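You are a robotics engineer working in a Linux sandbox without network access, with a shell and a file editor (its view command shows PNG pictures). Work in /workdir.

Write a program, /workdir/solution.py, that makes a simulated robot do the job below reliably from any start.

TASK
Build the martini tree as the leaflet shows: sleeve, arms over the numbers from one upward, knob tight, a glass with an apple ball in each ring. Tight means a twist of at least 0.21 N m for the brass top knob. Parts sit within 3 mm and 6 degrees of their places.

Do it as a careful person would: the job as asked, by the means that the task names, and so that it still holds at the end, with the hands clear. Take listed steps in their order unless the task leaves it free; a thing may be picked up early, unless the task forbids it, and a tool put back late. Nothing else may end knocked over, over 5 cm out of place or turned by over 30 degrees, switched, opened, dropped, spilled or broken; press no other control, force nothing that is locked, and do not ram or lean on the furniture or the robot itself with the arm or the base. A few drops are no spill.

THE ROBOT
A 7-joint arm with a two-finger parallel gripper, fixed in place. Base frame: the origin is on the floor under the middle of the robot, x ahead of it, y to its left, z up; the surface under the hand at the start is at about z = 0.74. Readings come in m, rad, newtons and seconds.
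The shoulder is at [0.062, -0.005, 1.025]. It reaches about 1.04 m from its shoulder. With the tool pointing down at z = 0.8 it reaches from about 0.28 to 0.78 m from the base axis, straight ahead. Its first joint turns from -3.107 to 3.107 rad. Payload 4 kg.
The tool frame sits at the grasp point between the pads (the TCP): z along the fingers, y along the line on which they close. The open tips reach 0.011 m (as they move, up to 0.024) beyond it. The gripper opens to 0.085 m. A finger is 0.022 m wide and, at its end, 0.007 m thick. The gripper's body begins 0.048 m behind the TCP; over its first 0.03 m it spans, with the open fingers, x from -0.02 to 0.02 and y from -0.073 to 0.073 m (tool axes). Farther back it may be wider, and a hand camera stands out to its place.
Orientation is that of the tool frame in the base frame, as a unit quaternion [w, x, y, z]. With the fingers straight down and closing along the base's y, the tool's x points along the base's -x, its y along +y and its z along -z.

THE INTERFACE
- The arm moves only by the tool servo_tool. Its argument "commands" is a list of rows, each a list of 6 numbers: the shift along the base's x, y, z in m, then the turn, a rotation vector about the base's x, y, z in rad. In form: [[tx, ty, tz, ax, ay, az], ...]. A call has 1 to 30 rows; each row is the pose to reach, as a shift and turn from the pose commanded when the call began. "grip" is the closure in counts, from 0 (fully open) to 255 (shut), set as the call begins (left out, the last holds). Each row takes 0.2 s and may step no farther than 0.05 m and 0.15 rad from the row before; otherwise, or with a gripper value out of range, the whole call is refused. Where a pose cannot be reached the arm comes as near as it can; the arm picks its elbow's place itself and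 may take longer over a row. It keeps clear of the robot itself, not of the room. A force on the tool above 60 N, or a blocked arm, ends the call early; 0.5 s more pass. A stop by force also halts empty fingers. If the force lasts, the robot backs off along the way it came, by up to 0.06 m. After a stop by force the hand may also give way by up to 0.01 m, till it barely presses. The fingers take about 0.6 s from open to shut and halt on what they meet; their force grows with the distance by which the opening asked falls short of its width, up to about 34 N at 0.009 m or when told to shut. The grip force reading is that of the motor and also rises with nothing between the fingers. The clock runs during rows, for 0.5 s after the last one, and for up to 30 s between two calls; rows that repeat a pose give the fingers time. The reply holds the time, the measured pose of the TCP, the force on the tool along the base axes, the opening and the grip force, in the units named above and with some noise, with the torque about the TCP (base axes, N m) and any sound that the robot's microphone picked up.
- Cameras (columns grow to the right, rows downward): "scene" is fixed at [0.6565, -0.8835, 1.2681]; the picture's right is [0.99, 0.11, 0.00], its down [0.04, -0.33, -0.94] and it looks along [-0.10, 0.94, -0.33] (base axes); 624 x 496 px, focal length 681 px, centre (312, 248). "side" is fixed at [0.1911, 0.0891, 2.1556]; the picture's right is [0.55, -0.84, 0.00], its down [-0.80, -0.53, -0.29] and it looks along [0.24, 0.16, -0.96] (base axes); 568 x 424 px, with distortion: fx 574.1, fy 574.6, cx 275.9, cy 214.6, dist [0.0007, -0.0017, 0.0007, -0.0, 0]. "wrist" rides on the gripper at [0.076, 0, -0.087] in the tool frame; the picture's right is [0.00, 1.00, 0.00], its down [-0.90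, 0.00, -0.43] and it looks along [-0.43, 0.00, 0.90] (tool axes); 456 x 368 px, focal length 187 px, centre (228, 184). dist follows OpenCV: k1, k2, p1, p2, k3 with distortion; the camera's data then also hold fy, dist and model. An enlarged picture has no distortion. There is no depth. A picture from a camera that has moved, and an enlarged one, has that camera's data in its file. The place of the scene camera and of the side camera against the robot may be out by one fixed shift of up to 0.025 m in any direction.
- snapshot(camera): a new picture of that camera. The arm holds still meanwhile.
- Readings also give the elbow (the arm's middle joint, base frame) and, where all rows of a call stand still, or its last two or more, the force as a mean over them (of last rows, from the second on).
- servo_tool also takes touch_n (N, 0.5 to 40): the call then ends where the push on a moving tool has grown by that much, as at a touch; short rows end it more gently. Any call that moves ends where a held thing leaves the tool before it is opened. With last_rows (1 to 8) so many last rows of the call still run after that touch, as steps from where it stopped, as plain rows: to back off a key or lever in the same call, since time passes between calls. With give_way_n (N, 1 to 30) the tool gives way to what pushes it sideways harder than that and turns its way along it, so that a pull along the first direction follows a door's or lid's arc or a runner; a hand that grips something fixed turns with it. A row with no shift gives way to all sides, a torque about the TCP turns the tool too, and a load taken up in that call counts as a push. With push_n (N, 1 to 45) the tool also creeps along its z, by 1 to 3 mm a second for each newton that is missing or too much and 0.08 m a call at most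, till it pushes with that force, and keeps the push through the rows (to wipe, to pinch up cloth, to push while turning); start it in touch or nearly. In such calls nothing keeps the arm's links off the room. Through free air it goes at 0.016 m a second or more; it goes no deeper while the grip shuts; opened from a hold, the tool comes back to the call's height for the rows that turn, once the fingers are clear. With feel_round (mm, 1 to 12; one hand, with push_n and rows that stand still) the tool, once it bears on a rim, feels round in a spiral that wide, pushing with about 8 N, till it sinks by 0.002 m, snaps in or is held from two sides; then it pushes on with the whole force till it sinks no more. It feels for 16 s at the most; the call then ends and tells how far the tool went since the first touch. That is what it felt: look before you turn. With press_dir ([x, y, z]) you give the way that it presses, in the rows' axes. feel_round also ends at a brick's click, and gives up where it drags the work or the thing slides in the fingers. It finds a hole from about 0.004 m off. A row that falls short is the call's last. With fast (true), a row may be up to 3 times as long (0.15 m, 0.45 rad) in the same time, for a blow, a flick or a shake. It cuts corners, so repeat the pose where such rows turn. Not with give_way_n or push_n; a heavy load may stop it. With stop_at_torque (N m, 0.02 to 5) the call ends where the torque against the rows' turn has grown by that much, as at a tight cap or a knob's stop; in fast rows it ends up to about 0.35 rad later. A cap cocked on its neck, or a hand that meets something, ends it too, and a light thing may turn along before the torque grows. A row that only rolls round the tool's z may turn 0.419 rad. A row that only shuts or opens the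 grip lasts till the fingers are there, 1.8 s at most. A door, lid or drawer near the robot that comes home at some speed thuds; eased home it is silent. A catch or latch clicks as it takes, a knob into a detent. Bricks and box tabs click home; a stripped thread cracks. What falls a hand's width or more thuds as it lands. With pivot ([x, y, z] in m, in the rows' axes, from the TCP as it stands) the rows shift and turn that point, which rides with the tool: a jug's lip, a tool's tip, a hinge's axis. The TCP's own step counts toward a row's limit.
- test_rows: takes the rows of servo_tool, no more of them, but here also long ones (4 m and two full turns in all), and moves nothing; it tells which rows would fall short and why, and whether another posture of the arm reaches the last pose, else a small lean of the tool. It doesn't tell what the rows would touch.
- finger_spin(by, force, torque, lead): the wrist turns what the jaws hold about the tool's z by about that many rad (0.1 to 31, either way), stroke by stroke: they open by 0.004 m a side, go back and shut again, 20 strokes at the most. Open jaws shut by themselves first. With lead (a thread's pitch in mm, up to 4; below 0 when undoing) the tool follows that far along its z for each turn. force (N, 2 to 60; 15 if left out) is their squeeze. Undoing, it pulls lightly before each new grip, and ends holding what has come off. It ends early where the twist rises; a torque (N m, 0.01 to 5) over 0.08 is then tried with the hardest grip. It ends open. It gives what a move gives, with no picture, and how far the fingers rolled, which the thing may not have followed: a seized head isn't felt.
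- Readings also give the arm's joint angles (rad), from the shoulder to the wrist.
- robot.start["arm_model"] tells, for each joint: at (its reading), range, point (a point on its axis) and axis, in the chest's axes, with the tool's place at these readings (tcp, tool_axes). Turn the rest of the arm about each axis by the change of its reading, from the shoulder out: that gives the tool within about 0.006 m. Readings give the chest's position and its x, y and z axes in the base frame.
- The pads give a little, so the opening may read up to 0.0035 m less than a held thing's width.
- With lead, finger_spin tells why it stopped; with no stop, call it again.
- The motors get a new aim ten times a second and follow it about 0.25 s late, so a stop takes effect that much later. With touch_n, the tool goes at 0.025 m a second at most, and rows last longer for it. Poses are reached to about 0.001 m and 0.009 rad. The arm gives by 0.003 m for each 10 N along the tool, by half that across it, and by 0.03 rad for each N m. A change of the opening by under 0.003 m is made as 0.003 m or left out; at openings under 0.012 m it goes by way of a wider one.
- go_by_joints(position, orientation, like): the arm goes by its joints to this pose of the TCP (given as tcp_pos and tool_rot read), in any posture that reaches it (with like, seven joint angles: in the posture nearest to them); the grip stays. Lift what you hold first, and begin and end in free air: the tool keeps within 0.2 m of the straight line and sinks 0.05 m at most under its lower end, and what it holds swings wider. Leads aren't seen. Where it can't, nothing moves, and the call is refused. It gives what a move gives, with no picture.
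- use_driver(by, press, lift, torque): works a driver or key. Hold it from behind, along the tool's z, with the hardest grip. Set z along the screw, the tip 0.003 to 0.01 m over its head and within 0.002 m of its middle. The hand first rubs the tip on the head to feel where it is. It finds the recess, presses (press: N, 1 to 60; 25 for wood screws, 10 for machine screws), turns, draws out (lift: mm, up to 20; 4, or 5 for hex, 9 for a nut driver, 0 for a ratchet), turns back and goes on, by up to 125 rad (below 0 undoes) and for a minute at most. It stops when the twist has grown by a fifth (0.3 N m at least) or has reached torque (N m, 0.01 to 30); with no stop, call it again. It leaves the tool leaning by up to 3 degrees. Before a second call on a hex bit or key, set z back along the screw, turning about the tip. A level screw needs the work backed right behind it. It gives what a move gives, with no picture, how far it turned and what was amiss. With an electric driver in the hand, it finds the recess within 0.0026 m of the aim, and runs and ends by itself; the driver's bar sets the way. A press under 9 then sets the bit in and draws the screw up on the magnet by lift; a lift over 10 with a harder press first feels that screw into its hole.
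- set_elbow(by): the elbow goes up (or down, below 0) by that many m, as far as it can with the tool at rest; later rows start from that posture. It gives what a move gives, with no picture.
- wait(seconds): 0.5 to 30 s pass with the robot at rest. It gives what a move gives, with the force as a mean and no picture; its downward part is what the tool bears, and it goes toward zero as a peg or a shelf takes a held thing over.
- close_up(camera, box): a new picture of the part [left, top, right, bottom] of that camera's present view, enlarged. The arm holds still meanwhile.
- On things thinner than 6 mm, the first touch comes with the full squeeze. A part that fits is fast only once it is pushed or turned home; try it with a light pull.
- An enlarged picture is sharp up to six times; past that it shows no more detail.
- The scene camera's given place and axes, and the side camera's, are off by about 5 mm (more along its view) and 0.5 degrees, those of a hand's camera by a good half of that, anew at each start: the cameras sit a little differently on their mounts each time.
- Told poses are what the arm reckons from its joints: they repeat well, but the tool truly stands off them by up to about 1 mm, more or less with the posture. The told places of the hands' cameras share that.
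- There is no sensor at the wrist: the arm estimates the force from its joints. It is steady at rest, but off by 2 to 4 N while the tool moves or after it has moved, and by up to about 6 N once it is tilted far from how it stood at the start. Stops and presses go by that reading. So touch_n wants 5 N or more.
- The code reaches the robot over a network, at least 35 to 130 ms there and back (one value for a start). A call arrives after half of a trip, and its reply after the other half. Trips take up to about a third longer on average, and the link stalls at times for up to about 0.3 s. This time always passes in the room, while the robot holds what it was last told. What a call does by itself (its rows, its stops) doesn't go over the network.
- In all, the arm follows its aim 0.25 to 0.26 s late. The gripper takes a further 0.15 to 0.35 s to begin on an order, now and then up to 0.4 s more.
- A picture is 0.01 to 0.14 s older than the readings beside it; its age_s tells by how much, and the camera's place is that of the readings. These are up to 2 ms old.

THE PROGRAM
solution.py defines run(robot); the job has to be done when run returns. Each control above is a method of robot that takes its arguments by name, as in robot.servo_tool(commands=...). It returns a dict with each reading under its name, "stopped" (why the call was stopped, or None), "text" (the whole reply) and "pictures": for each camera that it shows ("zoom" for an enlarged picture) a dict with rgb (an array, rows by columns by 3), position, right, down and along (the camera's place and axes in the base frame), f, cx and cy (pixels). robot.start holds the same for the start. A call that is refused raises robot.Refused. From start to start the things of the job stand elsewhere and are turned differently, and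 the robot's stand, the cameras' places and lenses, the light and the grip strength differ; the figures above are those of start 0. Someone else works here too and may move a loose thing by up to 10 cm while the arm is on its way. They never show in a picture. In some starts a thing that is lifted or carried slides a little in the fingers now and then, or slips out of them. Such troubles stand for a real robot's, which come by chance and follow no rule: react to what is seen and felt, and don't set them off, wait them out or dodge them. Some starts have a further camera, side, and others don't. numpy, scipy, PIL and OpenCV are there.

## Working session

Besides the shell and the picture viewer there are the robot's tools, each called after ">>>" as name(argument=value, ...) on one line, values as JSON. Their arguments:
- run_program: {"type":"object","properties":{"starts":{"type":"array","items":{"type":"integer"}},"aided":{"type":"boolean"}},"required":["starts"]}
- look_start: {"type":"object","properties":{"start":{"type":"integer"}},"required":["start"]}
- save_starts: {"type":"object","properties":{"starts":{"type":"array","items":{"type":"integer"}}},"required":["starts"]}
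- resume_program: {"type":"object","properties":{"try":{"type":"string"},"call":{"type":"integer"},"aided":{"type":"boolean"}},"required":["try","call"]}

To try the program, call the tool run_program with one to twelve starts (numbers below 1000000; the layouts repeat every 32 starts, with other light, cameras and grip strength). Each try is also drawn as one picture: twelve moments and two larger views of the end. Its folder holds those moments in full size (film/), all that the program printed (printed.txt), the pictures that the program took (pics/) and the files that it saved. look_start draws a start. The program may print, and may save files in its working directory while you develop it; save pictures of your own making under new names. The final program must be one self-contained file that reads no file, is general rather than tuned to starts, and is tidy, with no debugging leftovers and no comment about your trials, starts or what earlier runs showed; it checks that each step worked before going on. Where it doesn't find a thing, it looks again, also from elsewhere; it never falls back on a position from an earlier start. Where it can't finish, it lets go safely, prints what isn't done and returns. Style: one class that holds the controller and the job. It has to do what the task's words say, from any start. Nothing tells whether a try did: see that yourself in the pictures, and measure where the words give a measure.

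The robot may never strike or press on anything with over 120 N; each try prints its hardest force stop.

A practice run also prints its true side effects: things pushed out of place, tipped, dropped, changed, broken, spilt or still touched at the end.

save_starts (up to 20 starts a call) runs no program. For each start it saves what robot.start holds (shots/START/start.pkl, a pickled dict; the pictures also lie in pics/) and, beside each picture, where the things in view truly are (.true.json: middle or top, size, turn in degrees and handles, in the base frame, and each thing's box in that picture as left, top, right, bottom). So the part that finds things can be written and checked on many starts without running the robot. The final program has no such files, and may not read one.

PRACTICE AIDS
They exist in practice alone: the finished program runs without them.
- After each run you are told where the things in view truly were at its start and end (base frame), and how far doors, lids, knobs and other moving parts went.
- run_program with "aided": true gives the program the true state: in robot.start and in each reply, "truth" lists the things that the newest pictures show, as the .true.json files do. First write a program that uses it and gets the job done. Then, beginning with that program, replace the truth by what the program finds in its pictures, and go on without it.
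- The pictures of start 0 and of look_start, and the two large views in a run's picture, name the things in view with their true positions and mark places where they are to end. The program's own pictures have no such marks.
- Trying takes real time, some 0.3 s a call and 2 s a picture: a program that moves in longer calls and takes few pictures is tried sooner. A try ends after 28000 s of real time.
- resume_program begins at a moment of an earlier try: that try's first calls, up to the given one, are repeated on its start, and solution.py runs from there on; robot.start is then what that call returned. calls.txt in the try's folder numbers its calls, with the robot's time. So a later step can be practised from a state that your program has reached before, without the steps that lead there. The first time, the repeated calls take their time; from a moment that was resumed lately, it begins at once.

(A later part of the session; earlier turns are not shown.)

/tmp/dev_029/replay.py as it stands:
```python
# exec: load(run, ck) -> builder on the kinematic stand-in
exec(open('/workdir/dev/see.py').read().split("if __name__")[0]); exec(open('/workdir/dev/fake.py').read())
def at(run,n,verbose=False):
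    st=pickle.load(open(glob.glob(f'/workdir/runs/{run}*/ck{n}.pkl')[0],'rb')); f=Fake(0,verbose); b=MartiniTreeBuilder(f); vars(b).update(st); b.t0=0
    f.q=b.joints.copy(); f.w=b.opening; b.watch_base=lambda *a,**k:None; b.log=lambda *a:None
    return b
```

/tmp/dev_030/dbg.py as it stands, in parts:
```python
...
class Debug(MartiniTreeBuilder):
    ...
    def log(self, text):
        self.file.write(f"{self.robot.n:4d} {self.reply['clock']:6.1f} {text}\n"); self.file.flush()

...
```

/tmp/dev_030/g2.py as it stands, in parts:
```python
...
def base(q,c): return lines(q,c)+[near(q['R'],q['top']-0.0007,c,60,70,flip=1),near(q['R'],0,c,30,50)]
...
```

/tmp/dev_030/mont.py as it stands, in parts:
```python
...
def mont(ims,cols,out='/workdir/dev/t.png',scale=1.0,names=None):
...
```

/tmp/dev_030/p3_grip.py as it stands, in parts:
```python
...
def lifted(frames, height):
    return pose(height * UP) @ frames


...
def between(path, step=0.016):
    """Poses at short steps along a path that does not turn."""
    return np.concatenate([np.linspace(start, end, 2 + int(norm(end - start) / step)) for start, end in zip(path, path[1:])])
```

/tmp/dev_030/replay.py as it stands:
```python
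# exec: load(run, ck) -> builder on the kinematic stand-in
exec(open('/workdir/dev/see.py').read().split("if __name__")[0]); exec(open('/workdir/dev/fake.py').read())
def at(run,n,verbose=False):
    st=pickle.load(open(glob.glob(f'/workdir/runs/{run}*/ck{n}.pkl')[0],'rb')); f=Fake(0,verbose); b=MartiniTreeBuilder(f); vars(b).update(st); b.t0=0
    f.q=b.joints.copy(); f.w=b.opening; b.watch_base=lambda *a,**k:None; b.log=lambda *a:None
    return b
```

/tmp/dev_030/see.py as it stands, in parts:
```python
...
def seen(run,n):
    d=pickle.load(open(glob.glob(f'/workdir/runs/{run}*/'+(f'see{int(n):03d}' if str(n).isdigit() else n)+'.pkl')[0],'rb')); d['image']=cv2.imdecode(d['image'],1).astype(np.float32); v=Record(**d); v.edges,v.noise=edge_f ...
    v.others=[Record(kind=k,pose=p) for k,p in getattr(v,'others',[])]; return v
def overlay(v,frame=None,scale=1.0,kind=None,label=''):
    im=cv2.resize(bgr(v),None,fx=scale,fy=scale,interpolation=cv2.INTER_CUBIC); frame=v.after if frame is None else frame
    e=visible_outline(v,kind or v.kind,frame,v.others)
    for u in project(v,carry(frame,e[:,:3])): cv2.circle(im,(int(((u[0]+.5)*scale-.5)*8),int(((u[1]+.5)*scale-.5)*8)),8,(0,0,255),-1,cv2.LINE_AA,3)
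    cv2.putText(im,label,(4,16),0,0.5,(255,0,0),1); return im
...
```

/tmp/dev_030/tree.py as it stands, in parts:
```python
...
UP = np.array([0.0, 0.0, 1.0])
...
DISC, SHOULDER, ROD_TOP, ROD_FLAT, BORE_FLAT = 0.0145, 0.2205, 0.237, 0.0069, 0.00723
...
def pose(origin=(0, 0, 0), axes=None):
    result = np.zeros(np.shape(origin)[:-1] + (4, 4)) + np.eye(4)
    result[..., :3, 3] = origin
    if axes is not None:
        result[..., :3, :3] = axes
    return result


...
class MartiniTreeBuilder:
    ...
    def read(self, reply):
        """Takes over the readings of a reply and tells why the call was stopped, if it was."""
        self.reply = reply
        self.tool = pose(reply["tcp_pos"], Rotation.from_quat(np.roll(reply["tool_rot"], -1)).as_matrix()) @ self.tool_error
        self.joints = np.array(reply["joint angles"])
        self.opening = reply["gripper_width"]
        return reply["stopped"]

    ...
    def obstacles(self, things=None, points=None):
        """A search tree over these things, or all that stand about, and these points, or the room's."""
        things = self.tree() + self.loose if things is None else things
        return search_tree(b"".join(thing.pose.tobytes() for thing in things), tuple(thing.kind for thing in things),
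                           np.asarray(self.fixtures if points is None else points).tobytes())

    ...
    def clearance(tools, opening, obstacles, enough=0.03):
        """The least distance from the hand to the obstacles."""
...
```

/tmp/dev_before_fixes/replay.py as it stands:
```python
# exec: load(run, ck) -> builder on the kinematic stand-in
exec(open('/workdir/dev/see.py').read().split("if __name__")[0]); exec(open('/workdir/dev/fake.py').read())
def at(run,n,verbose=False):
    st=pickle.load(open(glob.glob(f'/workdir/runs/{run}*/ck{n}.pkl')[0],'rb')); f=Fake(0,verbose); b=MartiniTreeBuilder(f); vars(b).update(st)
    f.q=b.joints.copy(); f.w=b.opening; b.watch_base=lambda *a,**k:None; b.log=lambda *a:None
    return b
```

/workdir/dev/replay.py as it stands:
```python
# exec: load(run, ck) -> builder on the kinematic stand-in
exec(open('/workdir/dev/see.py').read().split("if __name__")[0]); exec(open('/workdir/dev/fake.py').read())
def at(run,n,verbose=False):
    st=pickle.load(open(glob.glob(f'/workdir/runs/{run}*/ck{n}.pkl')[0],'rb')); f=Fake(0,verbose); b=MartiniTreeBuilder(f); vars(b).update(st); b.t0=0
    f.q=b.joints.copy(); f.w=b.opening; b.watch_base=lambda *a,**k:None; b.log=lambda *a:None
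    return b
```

```bash
cd /workdir; awk '$1>=157 && $1<=290' runs/030_start13/log.txt | grep -v "WATCH\|TEXT stopped\|close_up" | cut -c1-190 | awk '/STOCK/{print substr($0,1,60);next}{print}' | grep -v "go_by_joints \[" | head -70
```

```text
 157  263.9 CHECKPOINT ck157 STEP sleeve 0  real 379 cpu 69
 157  263.9 PICK sleeve at [-60.8 566.4 774.7] cost 2.2 lean 48 
 157  263.9   go_by_joints REFUSED it found no way there; nothing moved from [2.03, 0.7, 0.34, 2.25, -2.85, 0.59, 2.76] like [1.78, 0.2, -0.0, 2.03, -2.95, -0.14, 2.95]
 157  263.9   go_by_joints REFUSED it found no way there; nothing moved from [2.03, 0.7, 0.34, 2.25, -2.85, 0.59, 2.76] like [1.91, 0.45, 0.17, 2.14, -2.9, 0.23, 2.86]
 157  263.9   go_by_joints REFUSED it found no way there; nothing moved from [2.03, 0.7, 0.34, 2.25, -2.85, 0.59, 2.76] like [1.97, 0.58, 0.25, 2.19, -2.88, 0.41, 2.81]
 157  263.9   go_by_joints REFUSED it found no way there; nothing moved from [2.03, 0.7, 0.34, 2.25, -2.85, 0.59, 2.76] like [2.0, 0.64, 0.3, 2.22, -2.86, 0.5, 2.79]
 157  263.9 MISHAP the robot refused a route
 158  266.3 CHECKPOINT ck158 STEP sleeve 0  real 382 cpu 70
 158  266.3 PICK sleeve at [-60.8 566.4 774.7] cost 2.6 lean 48 
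 158  266.3   go_by_joints REFUSED it found no way there; nothing moved from [2.03, 0.7, 0.34, 2.25, -2.85, 0.59, 2.76] like [1.78, 0.2, -0.0, 2.03, -2.95, -0.14, 2.95]
 158  266.3   go_by_joints REFUSED it found no way there; nothing moved from [2.03, 0.7, 0.34, 2.25, -2.85, 0.59, 2.76] like [1.91, 0.45, 0.17, 2.14, -2.9, 0.23, 2.86]
 158  266.3   go_by_joints REFUSED it found no way there; nothing moved from [2.03, 0.7, 0.34, 2.25, -2.85, 0.59, 2.76] like [1.97, 0.58, 0.25, 2.19, -2.88, 0.41, 2.81]
 158  266.3   go_by_joints REFUSED it found no way there; nothing moved from [2.03, 0.7, 0.34, 2.25, -2.85, 0.59, 2.76] like [2.0, 0.64, 0.3, 2.22, -2.86, 0.5, 2.79]
 158  266.3 MISHAP the robot refused a route
 159  268.9 CHECKPOINT ck159 STEP sleeve 0  real 385 cpu 71
 159  268.9 PICK sleeve at [-60.8 566.4 774.7] cost 1.3 lean 48 
 167  285.1   servo_tool [0. 0. 0. 0. 0. 0.] {'grip': 138} -> p[-50.5 567.3 883.3] F[ 1.6  0.2 -1. ] T[-30.  25.  -2.] w39.5/0
 170  285.9 SEE 14 sleeve 0.01 NOT THERE d[0. 0. 0.] r[0. 0. 0.] at[-60.8 566.3 739.7] tilt 0.0
 170  285.9 MISHAP the sleeve is not where it was
 172  287.7   servo_tool [0. 0. 0. 0. 0. 0.] {'touch_n': 20} -> p[-50.5 567.3 883.3] F[ 1.6  0.4 -1. ] T[-31.  25.  -1.] w39.5/0
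 172  288.8 CHECKPOINT ck172 STEP sleeve 0  real 398 cpu 73
 184  315.9 SEE 15 base 0.84  d[-0.4  0.4  1.4] r[ 0.1  0.  -0. ] at[360.6 417.2 741.1] tilt 0.1
 184  315.9 SEE 16 sleeve -0.01 NOT THERE d[0. 0. 0.] r[0. 0. 0.] at[360.5 417.2 755.6] tilt 0.1
 247  370.5 STOCK 17 a0.91[ 98. 525. 756.]<0 a0.90[140. 571.
 247  370.5 CHECKPOINT ck247 STEP sleeve 0  real 518 cpu 117
 247  370.5 PICK sleeve at [-101.5  563.5  753.3] cost 5.1 lean -48 
 254  416.8   servo_tool [0. 0. 0. 0. 0. 0.] {'grip': 138} -> p[-92.9 564.1 852.7] F[ 0.9 -0.8 -2.6] T[-3. 21. -5.] w39.5/0
 257  417.6 SEE 17 sleeve 0.87  d[0.2 0.3 0.5] r[-0.   0.2  0. ] at[-136.2  561.8  754.1] tilt 90.5
 258  417.6   servo_tool [  0.7   0.5 -54.9   0.2   1.9  -0.7] {'touch_n': 8} -> p[-91.8 564.2 797.4] F[-0.1  0.6 -2. ] T[-22.  18.  13.] w39.5/0
 260  421.3 SEE 18 sleeve 0.88  d[-0.1 -0.1  0.1] r[ 0.  -0.6 -0.2] at[-136.3  561.8  753.9] tilt 89.9
 261  421.3   servo_tool [ -0.4   0.  -24.7   0.9  -9.7  -3.1] {'touch_n': 8} -> p[-92.2 565.1 772.2] F[ 1.4 -1.7 -3.1] T[ -3.  41. -14.] w39.5/0
 262  423.6   servo_tool [0. 0. 0. 0. 0. 0.] {'grip': 255} -> p[-92.2 565.1 772.5] F[ 0.9 -1.6 -2.8] T[ -2.  43. -14.] w27.6/43
 263  424.8   servo_tool [ 0.2  0.4 79.4 -0.9 -0.4  1.6] {} -> p[-92.  565.3 852.1] F[-0.2  0.6 -3.1] T[-22.  10.  -5.] w27.6/44
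 264  427.0 SEE 19 sleeve(held) 0.86  d[-0.1  1.3 -0.4] r[-0.1 -0.   0.6] at[-136.2  562.9  833.1] tilt 89.8
 264  427.0 CHECKPOINT ck264 STEP sleeve 0 held sleeve real 554 cpu 119
 269  439.9 SEE 20 sleeve(held) 0.86  d[-1.2 -0.2  1. ] r[-0.   0.2 -0.2] at[290.  457.3 999.3] tilt 0.3
 271  439.9 SEE 21 base 0.71  d[-1.9  0.5 -4.3] r[ 0.1  0.  -0. ] at[358.7 417.7 736.8] tilt 0.1
 272  439.9   servo_tool [ 68.4 -39.7  -5.4   3.   -4.7   1.1] {} -> p[ 376.8  409.1 1036.8] F[-0.1 -1.7 -4.4] T[ 11.  28. -19.] w27.6/44
 273  442.5 SEE 22 sleeve(held) 0.88  d[-0.3 -0.1  0.3] r[-0.   0.1 -0.1] at[358.6 417.8 993.7] tilt 0.2
 274  442.5   servo_tool [  0.2   0.1 -32.6   0.   -2.8   2.8] {'touch_n': 6} -> p[ 376.1  409.4 1004.1] F[ 0.6 -0.9 -5.4] T[-3. 37.  8.] w27.6/44
 275  445.0 SEE 23 sleeve(held) 0.87  d[ 0.2  0.1 -0.1] r[-0.1 -0.2  0.1] at[358.5 418.1 960.8] tilt 0.4
 276  445.0   servo_tool [ -0.   -0.2 -18.8   1.4   3.7  -0.9] {'touch_n': 5} -> p[377.  408.5 993. ] F[-0.6 -2.5 -5.2] T[10. 23. -6.] w27.6/44 STOP stopped in row 6: the force on the tool c
 277  447.2   servo_tool [-0.6  1.1 11.5  2.7  5.6  0.8] {'touch_n': 6} -> p[ 376.5  410.3 1004.7] F[-1.6 -1.4 -5.1] T[ -2.  22. -19.] w27.6/44
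 278  448.5 SEE 24 sleeve(held) 0.87  d[-0.   0.1 -0.1] r[-0.6 -1.  -0.3] at[359.  419.  961.5] tilt 0.9
 279  448.5   servo_tool [  0.2  -0.2 -19.3   9.3  16.5   5.9] {'touch_n': 5} -> p[376.9 408.7 992. ] F[-0.1 -4.8 -3.6] T[  2.  32. -32.] w27.6/44 STOP stopped in row 7: the force on the too
 280  450.7   servo_tool [-0.7 -0.7 12.2  3.6  1.   8. ] {'touch_n': 6} -> p[376.4 408.9 993.1] F[-1.7 -2.3 -1.7] T[  1.  28. -23.] w27.6/44 STOP stopped in row 2: the force on the tool chan
 281  451.9 SEE 25 sleeve(held) 0.88  d[-0.2  0.2  0.2] r[-2.  -2.9 -0. ] at[359.9 416.9 950.5] tilt 3.4
 282  451.9   servo_tool [ 0.4 -1.3 -9.2 32.9 49.4  8.7] {'touch_n': 5} -> p[377.6 408.5 989.4] F[ -1.7  -2.4 -10. ] T[-23.  13.  -4.] w27.6/44 STOP stopped in row 3: the force on the tool c
 283  453.5   servo_tool [  -0.3   -0.1 -197.6   22.4   30.9   -2.6] {'touch_n': 10} -> p[377.8 408.5 988.1] F[-0.8 -3.8 -6.1] T[-12.  23. -10.] w27.6/44 STOP stopped in row 2: the force on 
 284  454.8   servo_tool [  -0.5   -0.1 -196.3   20.    28.7   -1.6] {'touch_n': 20} -> p[378.5 408.2 795.2] F[ 1.1 -6.2 -1.3] T[ -7.  32. -14.] w27.6/44
 284  463.4 MISHAP the sleeve sticks on the rod
 286  464.6   servo_tool [ -2.1   0.8 241.9 -50.6 -68.3 -14. ] {'touch_n': 20} -> p[ 373.5  410.7 1034.9] F[-1.1 -2.1 -4.4] T[  3.  20. -36.] w27.6/44
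 286  475.1 CHECKPOINT ck286 STEP sleeve 0 held sleeve real 609 cpu 120
```

```bash
cd /workdir; python dev/see.py 030_start13 4-9; ls runs/030_start13/film | head -20
```

```text
00_0s.png
01_673s.png
02_975s.png
03_1133s.png
04_1264s.png
05_1349s.png
06_1389s.png
07_1450s.png
08_1491s.png
09_1534s.png
10_1548s.png
11_1579s.png
```

View /workdir/dev/t.png

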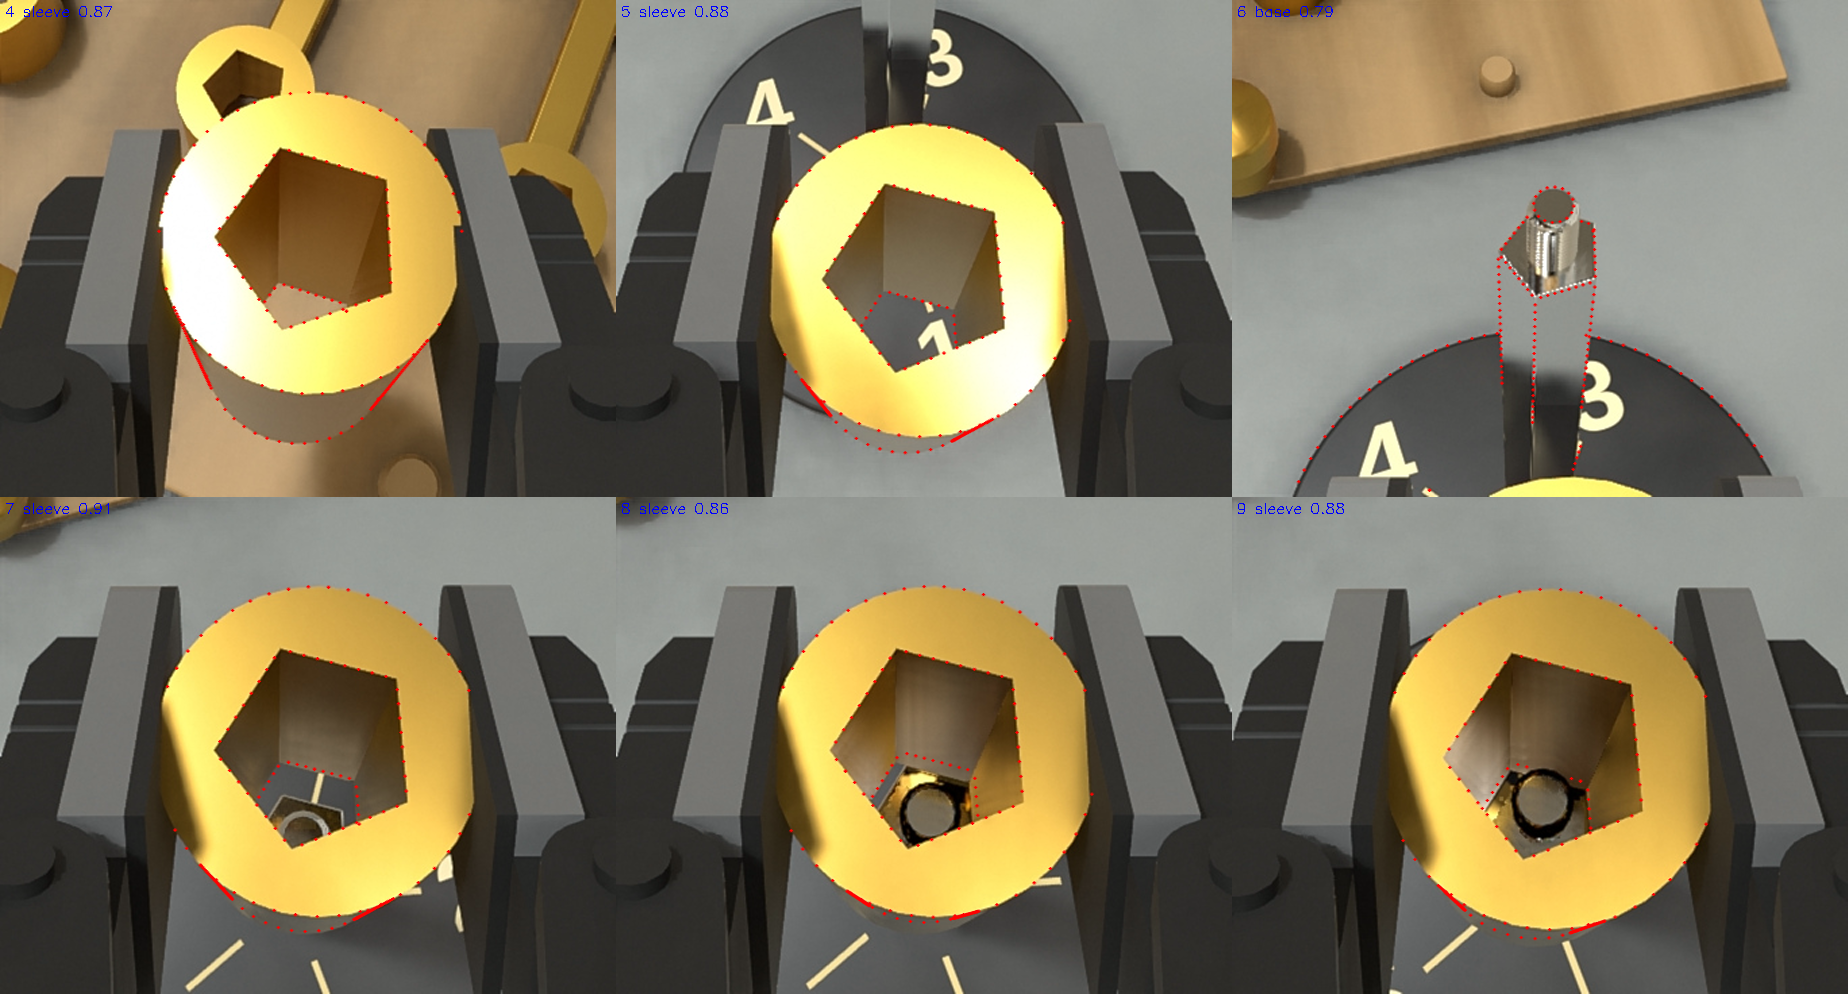

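```bash
cd /workdir; export OMP_NUM_THREADS=1; cat > dev/t_a.py <<'EOF'
exec(open('/workdir/dev/replay.py').read())
b=at('030_start13',130); v=seen('030_start13',11); grip=inv(v.tool)@v.after
for z in (0.87,0.857,0.85,0.84,0.82):
    t=v.tool.copy(); t[:3,3]=(0.3649,0.4132,z); print(z,b.clearance([t],0.028,b.obstacles([b.base],[]))*1000)
v=seen('030_start13',4); g0=inv(v.tool)@v.after
for g in (g0,grip):
    tool=b.base.pose@pose(DISC*UP)@inv(g); print(b.clearance(between([lifted(tool,0.2),tool],0.002),0.028,b.obstacles([b.base],[]))*1000, np.degrees(np.arctan2(g[0,2],-g[2,2])))
EOF
python dev/t_a.py; f(){ awk -v a=$2 -v b=$3 '$1>=a && $1<=b' runs/$1/log.txt | grep -v "WATCH\|TEXT stopped\|close_up\|go_by_joints \[" | sed 's/STOP stopped in row/STOP row/; s/the force on the tool changed.*//; s/ T\[[^]]*\]//' | cut -c1-170; }; f 030_start11 296 330; f 030_start15 410 437
```

```text
0.87 3.996728171280816
0.857 3.9838247076681035
0.85 0.05216279198108631
0.84 0.0
0.82 0.0
3.964152716583247 48.0477601258484
0.0 44.883909651121975
 298  439.4 SEE 51 knob 0.66  d[ 0.8 -0.2 -2. ] r[ 0.4  0.6 -0.1] at[319.1 379.6 745.6] tilt 0.4
 299  439.4   servo_tool [  1.1  -0.2 -57.3  10.2  11.1   0.9] {'touch_n': 8} -> p[319.2 378.5 808.5] F[-0.4  0.1  1.9] w39.6/0
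 301  443.1 SEE 52 knob 0.63  d[ 0.4 -0.4  0.4] r[0.3 0.1 0. ] at[319.5 379.4 746. ] tilt 0.0
 302  443.1   servo_tool [  0.5  -0.4 -24.6   4.1   1.6   0. ] {'touch_n': 8} -> p[319.6 378.  784.1] F[-0.9 -1.   0.8] w39.6/0
 303  445.3   servo_tool [0. 0. 0. 0. 0. 0.] {'grip': 255} -> p[319.8 378.  784. ] F[-0.8 -0.9  0.5] w29.6/42
 304  446.5   servo_tool [-0.1 -0.1 80.2  1.8 -0.3 -0.1] {} -> p[319.4 378.3 864.5] F[-2.1 -0.5 -0.6] w29.6/43
 305  448.7 SEE 53 knob(held) 0.63  d[0.6 0.9 1. ] r[-0.3  0.2 -0.1] at[319.7 380.5 827.4] tilt 0.3
 305  448.7 CHECKPOINT ck305 STEP knob 0 held knob real 553 cpu 74
 312  457.6 SEE 54 knob(held) 0.56  d[-0.5  0.6 -0.5] r[ 0.5  0.1 -0. ] at[ 590.7  266.6 1006.4] tilt 0.7
 314  457.6 SEE 55 base 0.91  d[-0.3  0.2  0.1] r[0.1 0.  0. ] at[571.  343.5 739.8] tilt 0.1
 315  457.6   servo_tool [-19.4  77.1   0.3  -9.7  -3.8   0.4] {} -> p[ 569.9  341.7 1044.7] F[-1.3 -0.6 -0.4] w29.6/42
 316  460.3 SEE 56 knob(held) 0.55  d[0.4 0.2 0.2] r[-0.5 -0.  -0.2] at[ 571.3  344.  1007.3] tilt 0.6
 317  460.3   servo_tool [ -0.2  -0.6 -26.3   9.    1.9   5.3] {'touch_n': 6} -> p[ 570.7  340.7 1018.3] F[-0.6 -1.   0.4] w29.6/42
 318  462.5 SEE 57 knob(held) 0.52  d[-0.1  0.1  0.2] r[-0.5  0.1 -0.1] at[571.9 343.2 981.1] tilt 0.7
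 318  462.5 SEE 58 knob(held) 0.54  d[-0.1 -0.5  1.5] r[-29.   -7.6  -0.2] at[574.2 334.1 984.9] tilt 30.1
 318  462.5 MISHAP the knob has slid in the fingers
 320  465.5   servo_tool [ 0.2  0.3 26.1 -6.9 -0.7 -5. ] {'touch_n': 20} -> p[ 571.   340.8 1043.8] F[-0.5 -0.2 -1.2] w29.6/42
 320  467.3 CHECKPOINT ck320 STEP knob 0 held knob real 577 cpu 77
 325  474.4 SEE 59 knob(held) 0.61  d[ 2.1 -1.3 -0. ] r[-0.   0.6  0. ] at[123.3 502.6 800.3] tilt 0.6
 326  474.4   servo_tool [ -2.1   0.7 -61.2   2.1 -10.7   2. ] {'touch_n': 6} -> p[130.2 507.1 775.2] F[ 0.8 -1.3  0.6] w29.6/43 STOP row 8: 
 327  478.1   servo_tool [0. 0. 0. 0. 0. 0.] {'grip': 132} -> p[130.2 507.1 775.2] F[ 0.8 -1.3  0.6] w41.3/0
 328  479.1   servo_tool [31.3 14.9 60.8  0.   0.   0. ] {} -> p[161.4 521.8 836.1] F[-0.8  0.2 -0.1] w41.3/0
 329  481.1 SEE 60 knob 0.38 NOT THERE d[0. 0. 0.] r[0. 0. 0.] at[122.2 502.8 742.6] tilt 0.2
 329  481.1 SEE 61 knob 0.38 NOT THERE d[0. 0. 0.] r[0. 0. 0.] at[122.2 502.8 742.6] tilt 0.2
 329  481.1 MISHAP the knob is not where it was let go
 411  638.5 SEE 55 knob 0.66  d[ 1.  -0.3 -1.9] r[-0.3 -0.2  0. ] at[166.  532.7 744.8] tilt 0.3
 412  638.5   servo_tool [  0.9  -0.  -56.8  -7.9  -3.2  -2.5] {'touch_n': 8} -> p[165.3 534.8 807.2] F[ 1.1 -2.3  3.8] w39.7/0
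 414  642.1 SEE 56 knob 0.69  d[-0.4  0.   0.9] r[ 0.3 -0.1  0.1] at[165.7 532.8 745.8] tilt 0.2
 415  642.1   servo_tool [ -0.4  -0.1 -24.1   5.   -3.1  -0.2] {'touch_n': 8} -> p[164.2 534.  783.1] F[ 2.7 -2.4  3.1] w39.7/0
 416  644.4   servo_tool [0. 0. 0. 0. 0. 0.] {'grip': 255} -> p[164.3 535.1 783.3] F[ 2.5 -2.8  2.8] w29.6/42
 417  645.8   servo_tool [-0.4 -0.3 80.  -3.9 -1.9  1.7] {} -> p[164.2 534.2 862.8] F[ 0.6 -3.  -1.3] w29.6/43
 418  648.0 SEE 57 knob(held) 0.62  d[0.2 0.3 0.7] r[-0.2  0.   0. ] at[165.8 532.2 825.9] tilt 0.3
 418  648.0 CHECKPOINT ck418 STEP knob 0 held knob real 756 cpu 115
 424  655.1 SEE 58 knob(held) 0.50  d[ 0.3 -0.2 -0.2] r[ 0.4  0.2 -0.1] at[ 451.3  496.6 1006.4] tilt 0.6
 424  655.1 SEE 59 knob(held) 0.61  d[-0.5  0.3  1.8] r[-12.2 -22.4  -0.8] at[ 457.3  493.1 1010.1] tilt 25.3
 424  655.1 MISHAP the knob has slid in the fingers
 426  658.4   servo_tool [0.  0.  0.1 0.  0.  0. ] {'touch_n': 20} -> p[ 449.6  498.4 1043.3] F[-0.4 -3.4  0.2] w29.6/43
 426  659.4 CHECKPOINT ck426 STEP knob 0 held knob real 771 cpu 117
 432  666.9 SEE 60 knob(held) 0.60  d[-0.8  0.2 -0.3] r[-0.3 -0.6 -0.2] at[339.1 347.2 799.3] tilt 0.7
 433  666.9   servo_tool [  0.9  -0.2 -60.4   6.   11.3   6.3] {'touch_n': 6} -> p[346.5 346.7 778. ] F[ 2.1 -0.8  3. ] w29.6/42 STOP row 8: 
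 434  670.5   servo_tool [0. 0. 0. 0. 0. 0.] {'grip': 132} -> p[346.5 346.7 778. ] F[ 2.4 -0.8  2.8] w41.2/0
 435  671.7   servo_tool [30.1 -4.3 63.1  0.   0.   0. ] {} -> p[376.8 342.6 841.4] F[ 0.4 -3.  -1.1] w41.2/0
 436  673.7 SEE 61 knob 0.30 NOT THERE d[0. 0. 0.] r[0. 0. 0.] at[339.7 347.  743.7] tilt 0.1
 436  673.7 SEE 62 knob 0.31 NOT THERE d[0. 0. 0.] r[0. 0. 0.] at[339.7 347.  743.7] tilt 0.1
 436  673.7 MISHAP the knob is not where it was let go
```

```bash
cd /workdir; export OMP_NUM_THREADS=1; cat > dev/t_a.py <<'EOF'
exec(open('/workdir/dev/see.py').read().split("if __name__")[0])
L=[('030_start11',51),('030_start11',53),('030_start11',57),('030_start11',58),('030_start15',57),('030_start15',58),('030_start15',59),('030_start15',61)]
mont([overlay(v,scale=1.0,label=f'{r[4:]} {n} {v.kind} {v.score:.2f}') for r,n in L for v in [seen(r,n)]],4)
EOF
python dev/t_a.py
```

```text
(no output)
```

View /workdir/dev/t.png

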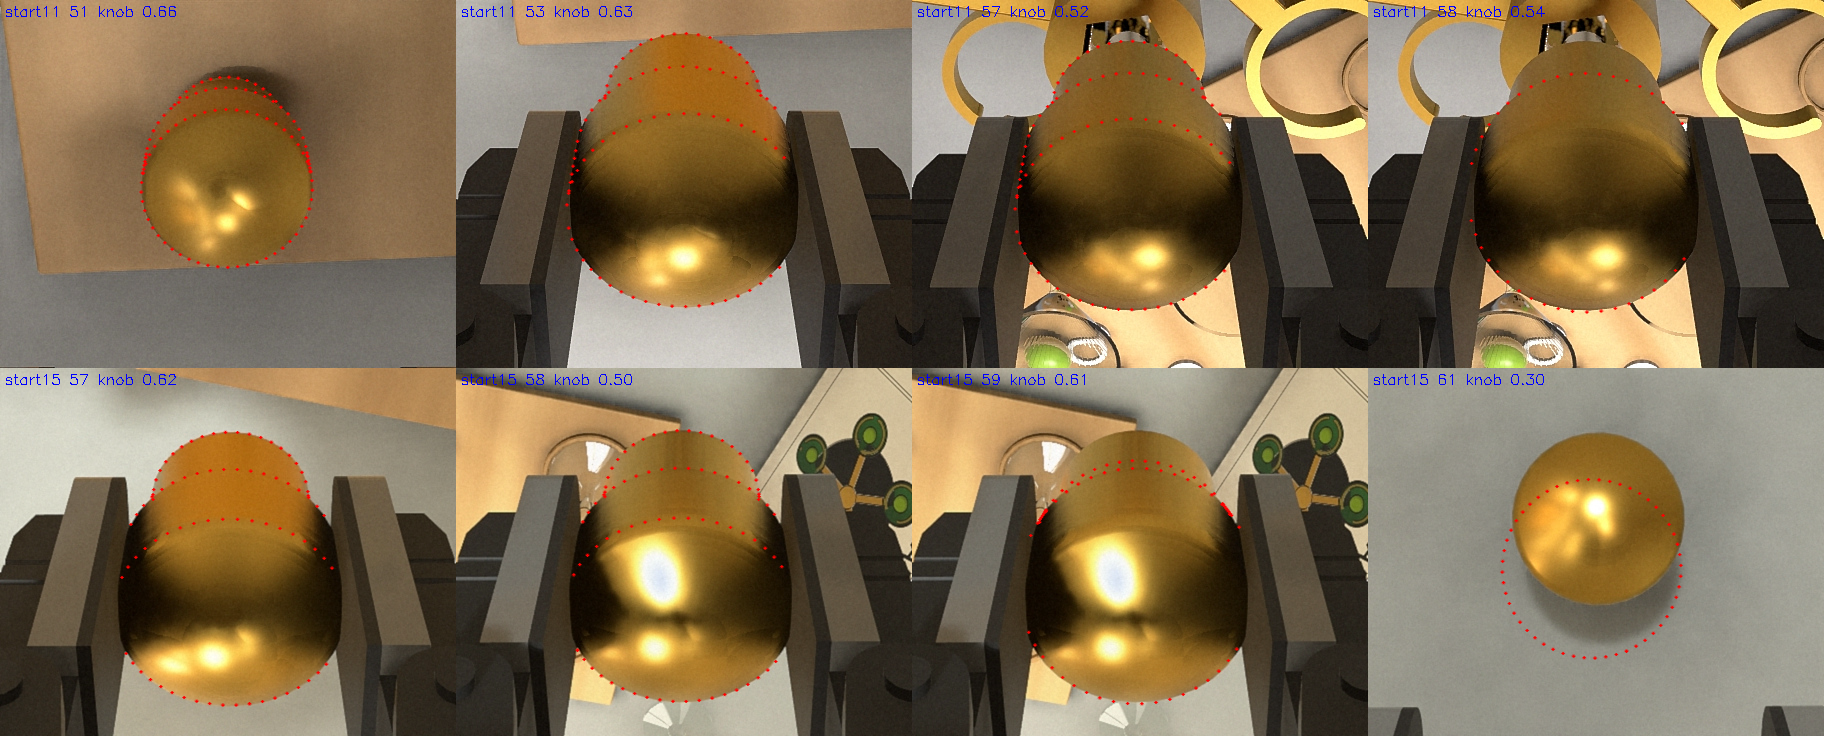

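```bash
cd /workdir; cat > /usr/local/bin/lg <<'EOF'
#!/bin/bash
awk -v a=$2 -v b=$3 '$1>=a && $1<=b' /workdir/runs/$1/log.txt | grep -v "WATCH\|TEXT stopped\|close_up\|go_by_joints \[" | sed 's/STOP stopped in row/STOP row/; s/the force on the tool changed.*//; s/ T\[[^]]*\]//; s/servo_tool/sv/; s/ real .*//; s/  */ /g' | cut -c1-${4:-170}
EOF
chmod +x /usr/local/bin/lg; lg 030_start11 473 525; lg 030_start18 313 330 260; lg 030_start4 405 413 260
```

```text
bash: /usr/local/bin/lg: No such file or directory
chmod: cannot access '/usr/local/bin/lg': No such file or directory
bash: lg: command not found
bash: lg: command not found
bash: lg: command not found
```

```bash
cd /workdir; cat > dev/lg <<'EOF'
#!/bin/bash
awk -v a=$2 -v b=$3 '$1>=a && $1<=b' /workdir/runs/$1/log.txt | grep -v "WATCH\|TEXT stopped\|close_up\|go_by_joints \[" | sed 's/STOP stopped in row/STOP row/; s/the force on the tool changed.*//; s/ T\[[^]]*\]//; s/servo_tool/sv/; s/ real .*//; s/  */ /g' | cut -c1-${4:-170}
EOF
chmod +x dev/lg; dev/lg 030_start11 473 525; dev/lg 030_start18 313 330 260; dev/lg 030_start4 405 413 260
```

```text
 473 863.2 SEE 92 arm 0.84 d[-0.2 0.6 0.2] r[-0.1 -0. 0. ] at[571.8 343.6 822.6] tilt 0.3
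 474 863.2 sv [ 0.2 -0.3 -20.6 1.2 3.5 -4.7] {'touch_n': 6} -> p[553.5 259.8 933.5] F[-0.6 2.4 1. ] w54.0/21
 475 865.8 SEE 93 glass(held) 0.62 d[ 0.3 -0.1 -0.1] r[-0. 0. -0.3] at[554.9 260.5 834.8] tilt 0.3
 476 865.8 sv [ -0.3 -0.1 -18.9 0.8 0.8 3.1] {'touch_n': 5} -> p[552.8 259.6 914.5] F[0.1 1.2 1.7] w54.0/22
 477 868.4 sv [ 0.1 -0.1 -46. 0.5 1. -0.1] {'touch_n': 5} -> p[553.6 259.2 868.4] F[-1.1 0. 1.2] w54.0/22
 478 871.1 SEE 94 glass(held) 0.52 d[-0.3 0. 0.5] r[-0. -0. -0.2] at[554.2 260.7 770.2] tilt 0.3
 479 871.1 sv [ 0.2 -0. -12.5 -1.6 -0.1 3. ] {'touch_n': 5} -> p[553.5 259.4 856.3] F[0.1 0.2 1.5] w54.0/21
 480 873.1 sv [0. 0. 0. 0. 0. 0.] {'grip': 51} -> p[553.5 259.4 856.3] F[-0.2 -0.4 1.5] w68.0/0
 481 874.3 sv [-0.8 -0.1 70.3 4.4 1.1 -2. ] {} -> p[552.9 259.4 926.8] F[-0.1 0.9 -0.9] w68.0/0
 482 876.3 SEE 95 glass 0.74 d[ 0.5 0.1 -0.4] r[-0. 0.1 -0. ] at[554.6 260.3 757.3] tilt 0.2
 482 876.3 CHECKPOINT ck482 STEP glass 1 
 482 876.3 PICK glass at [594.3 136.9 797.9] cost 0.4 lean -0 
 487 883.8 sv [0. 0. 0. 0. 0. 0.] {'grip': 51} -> p[594.8 138.2 926.4] F[-1.7 -0.1 0.5] w68.0/0
 488 884.6 SEE 96 ball 0.70 d[ 0.2 -0.3 -0.6] r[-0. 0. 0.] at[640.8 50.3 758. ] tilt 0.8
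 488 884.6 SEE 97 ball 0.59 d[ 0.7 0. -0. ] r[-0. 0. 0.] at[605.7 71.5 758. ] tilt 0.1
 488 884.6 SEE 98 ball 0.70 d[ 0.4 -0.2 -0. ] r[-0. 0. -0.] at[598.9 37.4 757.8] tilt 0.4
 490 884.6 SEE 99 glass 0.82 d[ 0. -0. -0.3] r[-0.4 0.4 0.2] at[593.8 136.5 747.6] tilt 0.7
 491 884.6 sv [ 0. 0.3 -55.7 -7.3 6.3 -0.6] {'touch_n': 8} -> p[594.6 138.2 870.3] F[-0.3 -0.4 1.4] w68.0/0
 493 888.6 SEE 100 glass 0.76 d[ 0. -0. 0.1] r[-0.1 0. 0. ] at[593.8 136.4 747.8] tilt 0.8
 494 888.6 sv [ 0.1 0.1 -24.8 -3.7 0.3 -0.1] {'touch_n': 8} -> p[594.6 138.2 845.5] F[-1.3 0.9 1.3] w68.0/0
 495 890.9 sv [0. 0. 0. 0. 0. 0.] {'grip': 110} -> p[594.5 138.2 845.7] F[-1.1 0.4 2. ] w54.8/25
 496 892.1 sv [-0. -0.2 79.8 -1.2 -1.9 0.4] {} -> p[595. 138.4 925.8] F[-0.2 -0.6 1. ] w54.0/22
 497 894.3 SEE 101 glass(held) 0.30 NOT THERE d[0. 0. 0.] r[0. 0. 0.] at[594.3 136.6 827.9] tilt 0.8
 497 894.3 SEE 102 glass(held) 0.33 NOT THERE d[0. 0. 0.] r[0. 0. 0.] at[594.3 136.6 827.9] tilt 0.8
 497 894.3 MISHAP cannot make out the glass in the hand
 499 897.7 sv [ 0.1 -0.1 1. 11.5 -3.9 -0. ] {'touch_n': 20} -> p[594.8 138.3 926.6] F[0.2 0.7 0.7] w54.0/22
 499 898.7 CHECKPOINT ck499 STEP glass 1 held glass
 505 904.9 SEE 103 glass(held) 0.38 d[0.2 0.2 2. ] r[-2. 2.3 0.3] at[643.1 299.6 886.4] tilt 3.3
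 505 904.9 SEE 104 glass(held) 0.35 NOT THERE d[0. 0. 0.] r[0. 0. 0.] at[645. 301.1 884.3] tilt 0.3
 505 904.9 MISHAP cannot make out the glass in the hand
 507 908.5 sv [0. 0. 0. 0. 0. 0.] {'touch_n': 20} -> p[644.9 301.9 982.3] F[-1.5 0. 0.6] w53.6/20
 507 909.5 CHECKPOINT ck507 STEP glass 1 held glass
 511 914.6 SEE 105 glass(held) 0.29 NOT THERE d[0. 0. 0.] r[0. 0. 0.] at[645.9 301.3 884.4] tilt 0.2
 511 914.6 SEE 106 glass(held) 0.35 NOT THERE d[0. 0. 0.] r[0. 0. 0.] at[645.9 301.3 884.4] tilt 0.2
 511 914.6 MISHAP cannot make out the glass in the hand
 513 918.1 sv [0. 0.1 0.1 0. 0. 0. ] {'touch_n': 20} -> p[644.9 301.4 982.4] F[ 0. 0.8 -0.3] w53.6/21
 513 919.1 CHECKPOINT ck513 STEP glass 1 held glass
 520 928.4 SEE 107 glass(held) 0.27 NOT THERE d[0. 0. 0.] r[0. 0. 0.] at[221.5 633.6 800.2] tilt 0.1
 520 928.4 SEE 108 glass(held) 0.33 NOT THERE d[0. 0. 0.] r[0. 0. 0.] at[221.5 633.6 800.2] tilt 0.1
 521 928.4 sv [ 0.1 -0. -61.2 -1.9 0.1 -5.5] {'touch_n': 6} -> p[221.9 632.4 837. ] F[-1. 1.5 1.1] w53.6/20
 522 933.3 sv [0. 0. 0. 0. 0. 0.] {'grip': 51} -> p[222. 632.5 836.9] F[-0.7 1.2 1.8] w68.4/0
 523 934.5 sv [ 0.1 -0.1 70. -0.5 -0.7 -2.4] {} -> p[221.7 632.5 907.7] F[-0.6 -0.6 -0.2] w68.4/0
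 524 936.5 SEE 109 glass 0.09 NOT THERE d[0. 0. 0.] r[0. 0. 0.] at[221.6 633.2 739. ] tilt 0.1
 524 936.5 SEE 110 glass 0.16 NOT THERE d[0. 0. 0.] r[0. 0. 0.] at[221.6 633.2 739. ] tilt 0.1
 524 936.5 MISHAP the glass is not where it was let go
 313 442.3 SEE 55 knob(held) 0.68 d[-1.7 -1.4 -0.7] r[-1.6 -2.7 -0.3] at[253.1 418.3 825.6] tilt 2.8
 313 442.3 CHECKPOINT ck313 STEP knob 0 held knob
 317 446.3 SEE 56 knob(held) 0.65 d[ 0.1 -0.5 -0.3] r[-0.1 0.1 0. ] at[ 392.8 384.9 1006.7] tilt 0.5
 319 446.3 SEE 57 base 0.81 d[-0.8 -0.6 0.2] r[-0.1 0.2 -0. ] at[451.4 331. 740.1] tilt 0.1
 320 446.3 sv [ 58.8 -53.8 0.5 4. 6.3 -5.3] {} -> p[ 455.4 331.1 1045.4] F[-1.5 1.5 -1. ] w29.9/21
 321 449.1 SEE 58 knob(held) 0.65 d[ 0.1 -0. 0.3] r[ 0.3 -0.1 -0.2] at[ 451.4 331.3 1007.4] tilt 0.4
 322 449.1 sv [ -0.1 0.2 -26.2 -5.8 1. 3.5] {'touch_n': 6} -> p[ 454.9 331.4 1019.3] F[ 0.1 -0.8 -0.1] w29.9/21
 323 451.3 SEE 59 knob(held) 0.64 d[ 0.2 -0.2 -0. ] r[-0.1 0. 0. ] at[451.1 331.2 981.2] tilt 0.2
 324 451.3 sv [ -0.1 0.1 -13. 1.6 -0.9 1.2] {'touch_n': 6} -> p[ 455.5 331.6 1012.2] F[-1.6 0.1 3.3] w29.9/21 STOP row 5: 
 325 453.3 finger_spin {'by': 31, 'lead': 1.25, 'torque': 0.28350000000000003} -> p[ 453.6 333.1 1013.8] F[0.9 1.9 1.2] w44.5/0
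 325 453.3 TEXT fingers rolled: 14.486 | strokes: 6
 325 514.4 heights [ 9.5 11.2]
 326 514.4 finger_spin {'by': -31, 'lead': -1.25} -> p[ 453.9 331.9 1020.6] F[ 0.5 -0.1 1.8] w44.5/0
 326 514.4 TEXT fingers rolled: -14.835 | strokes: 5
 326 578.9 MISHAP the knob does not run down the stud
 328 580.0 sv [0. 0. 0. 0. 0. 0.] {'grip': 132} -> p[ 453.9 331.9 1020.6] F[0.5 0. 1.9] w41.1/0
 329 581.3 sv [ -1.3 -0.8 24.9 99.4 -82.6 2780.9] {'touch_n': 20} -> p[ 452.5 330.6 1036.3] F[0. 0.6 0.5] w41.1/0
 329 581.3 TEXT out of reach, approached as far as the arm can: row 20 (row 20: joint 6, 7 at its end (1 is at the shoulder); short by 0.002 m and 0.087 rad)
 329 586.0 CHECKPOINT ck329 STEP knob 0 
 405 643.8 SEE 77 knob(held) 0.57 d[0.1 0.1 0.2] r[ 0.7 -0.4 -0.1] at[ 492.2 -14.6 1008. ] tilt 0.9
 406 643.8 sv [ 0.3 0.3 -26.4 -13.2 7.7 2.9] {'touch_n': 6} -> p[ 492.8 -17.5 1022.4] F[-0.9 0.7 -1.5] w29.7/29
 407 645.9 SEE 78 knob(held) 0.58 d[ 0.1 -0.3 -0.1] r[-0.1 0.2 -0.1] at[492.3 -15.1 981.4] tilt 0.4
 408 645.9 sv [ -0.1 0.2 -13. 2.5 -3.3 -0.2] {'touch_n': 6} -> p[ 493.5 -16.1 1010.6] F[1. 0.7 2.7] w29.7/30
 409 648.0 finger_spin {'by': 31, 'lead': 1.25, 'torque': 0.28350000000000003} -> p[ 494. -14.4 1009.4] F[ 0.2 -0.6 1.5] w44.4/0
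 409 648.0 TEXT fingers rolled: 13.439 | strokes: 5
 410 708.3 finger_spin {'by': 31, 'lead': 1.25, 'torque': 0.28350000000000003} -> p[ 494.4 -14.7 1008.8] F[-0.2 0. -1.9] w44.4/0
 410 708.3 TEXT fingers rolled: 12.566 | strokes: 5
 411 768.2 finger_spin {'by': 31, 'lead': 1.25, 'torque': 0.28350000000000003} -> p[ 494.5 -14.5 1009. ] F[-0.6 -0.7 1.6] w44.4/0 STOP the twist at the wrist rose to the torque asked for
 411 768.2 TEXT fingers rolled: 11.868 | strokes: 6 | stopped: the twist at the wrist rose to the torque asked for
 411 837.2 heights [4.9 3.7 3.1 3.3]
 412 837.2 finger_spin {'by': -31, 'lead': -1.25} -> p[ 494.4 -14.7 1013.6] F[1.1 0.1 0.2] w44.1/0
 412 837.2 TEXT fingers rolled: -14.504 | strokes: 6
 412 909.8 MISHAP the knob does not run down the stud
```

```bash
cd /workdir; export OMP_NUM_THREADS=1; for d in runs/029* runs/030*; do echo "$d $(grep -h "heights\|fingers rolled" $d/log.txt | sed 's/.*heights/H/; s/.*fingers rolled: //; s/ | strokes: [0-9]*//; s/| stopped: the twist at the wrist rose.*/STOP/' | tr '\n' ' ') | $(grep -A12 heights $d/log.txt | grep 'SEE.*knob ' | head -1 | cut -c13-)"; done; python dev/see.py 030_start11 99 100 101 103 105 107 109 94
```

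```text
runs/029_start10 13.439 12.566 11.886 STOP H [ 5.3  3.8  2.6 -0.9]  | SEE 66 knob 0.81  d[-0.1 -0.2 -2.1] r[0.  0.  0.1] at[532.1 359.9 962.3] tilt 0.2
runs/029_start16  | 
runs/029_start2 14.835 12.566 10.105 STOP H [ 5.8  3.1  0.6 -1.4]  | SEE 116 knob 0.80  d[-0.2  0.2 -2.1] r[-0.   0.1  0. ] at[485.1 267.1 962.2] tilt 0.1
runs/029_start21 17.628 12.566 7.4 STOP H [ 5.5  2.6  0.3 -1.2]  | SEE 63 knob 0.81  d[-0.6  0.3 -2.1] r[ 0.   0.  -0.1] at[514.7 -50.8 961.7] tilt 0.2
runs/029_start30 14.661 12.915 10.105 STOP H [ 5.6  2.2  0.5 -2.5]  | SEE 101 knob 0.72  d[-0.3 -0.4 -2. ] r[ 0.1  0.1 -0.1] at[ 543.7 -181.7  962.5] tilt 0.1
runs/029_start4 13.09 12.741 11.903 STOP H [ 5.3  3.5  1.2 -1.6]  | SEE 99 knob 0.70  d[-0.2  0.2 -1.9] r[ 0.1 -0.  -0. ] at[492.5 -14.3 962.3] tilt 0.0
runs/029_start7  | 
runs/029_start8 13.265 12.566 11.903 STOP H [ 5.4  2.5  0.8 -1. ]  | SEE 65 knob 0.78  d[ 0.5 -0.  -2.1] r[0.1 0.  0. ] at[397.  291.1 963.9] tilt 0.1
runs/030_start11 13.788 12.566 11.449 STOP H [ 5.3  1.9 -0.8 -2.7]  | SEE 78 knob 0.74  d[-0.   0.3 -1.2] r[ 0.   0.1 -0. ] at[571.4 343.7 963.4] tilt 0.2
runs/030_start13 17.802 12.566 7.4 STOP H [ 5.1  0.4 -0.8 -2.3]  | SEE 83 knob 0.87  d[ 0.2 -1.4 -2.3] r[-0.   0.1 -0.3] at[360.5 416.8 962.4] tilt 0.2
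runs/030_start15 17.279 12.566 7.854 STOP H [ 5.   1.5 -0.9 -3.1]  | SEE 79 knob 0.79  d[-0.9 -0.9 -2.3] r[-0.  0. -0.] at[379.8 533.  961.7] tilt 0.2
runs/030_start16 17.977 15.708 4.259 STOP H [ 5.7  2.4 -1.3 -1.8]  | SEE 64 knob 0.84  d[ 0.3 -1.5 -2.1] r[ 0.   0.2 -0.5] at[395.7 -55.1 961.8] tilt 0.2
runs/030_start18 14.486 H [ 9.5 11.2] -14.835 14.835 12.566 10.088 STOP H [ 4.9  2.2 -0.6 -2.1]  | SEE 71 knob 0.76  d[ 0.6 -0.7 -2.4] r[-0.   0.1 -0.2] at[452.  331.3 962.6] tilt 0.1
runs/030_start19 16.406 15.533 5.62 STOP H [6.7 4.8 1.2 0.3]  | SEE 70 knob 0.84  d[-0.8 -1.  -0.6] r[ 0.  0. -0.] at[467.9 418.8 963.1] tilt 0.1
runs/030_start22 17.104 12.566 7.854 STOP H [ 5.9  2.6  0.1 -1.5]  | SEE 67 knob 0.80  d[-0.4 -0.1 -1.3] r[ 0.   0.1 -0. ] at[354.6 446.5 962.6] tilt 0.2
runs/030_start4 13.439 12.566 11.868 STOP H [4.9 3.7 3.1 3.3] -14.504 14.399 STOP H [ 0.1 -2. ]  | SEE 90 knob 0.72  d[-0.5 -0.  -1.8] r[ 0.1 -0.  -0.1] at[492.5 -14.8 963.5] tilt 0.1
runs/030_start7 17.977 12.566 7.138 STOP H [ 5.7  2.4 -0.3 -1.3]  | SEE 58 knob 0.81  d[-0.7 -0.6 -1.5] r[ 0.   0.1 -0.1] at[481.7 254.7 963.7] tilt 0.1
```

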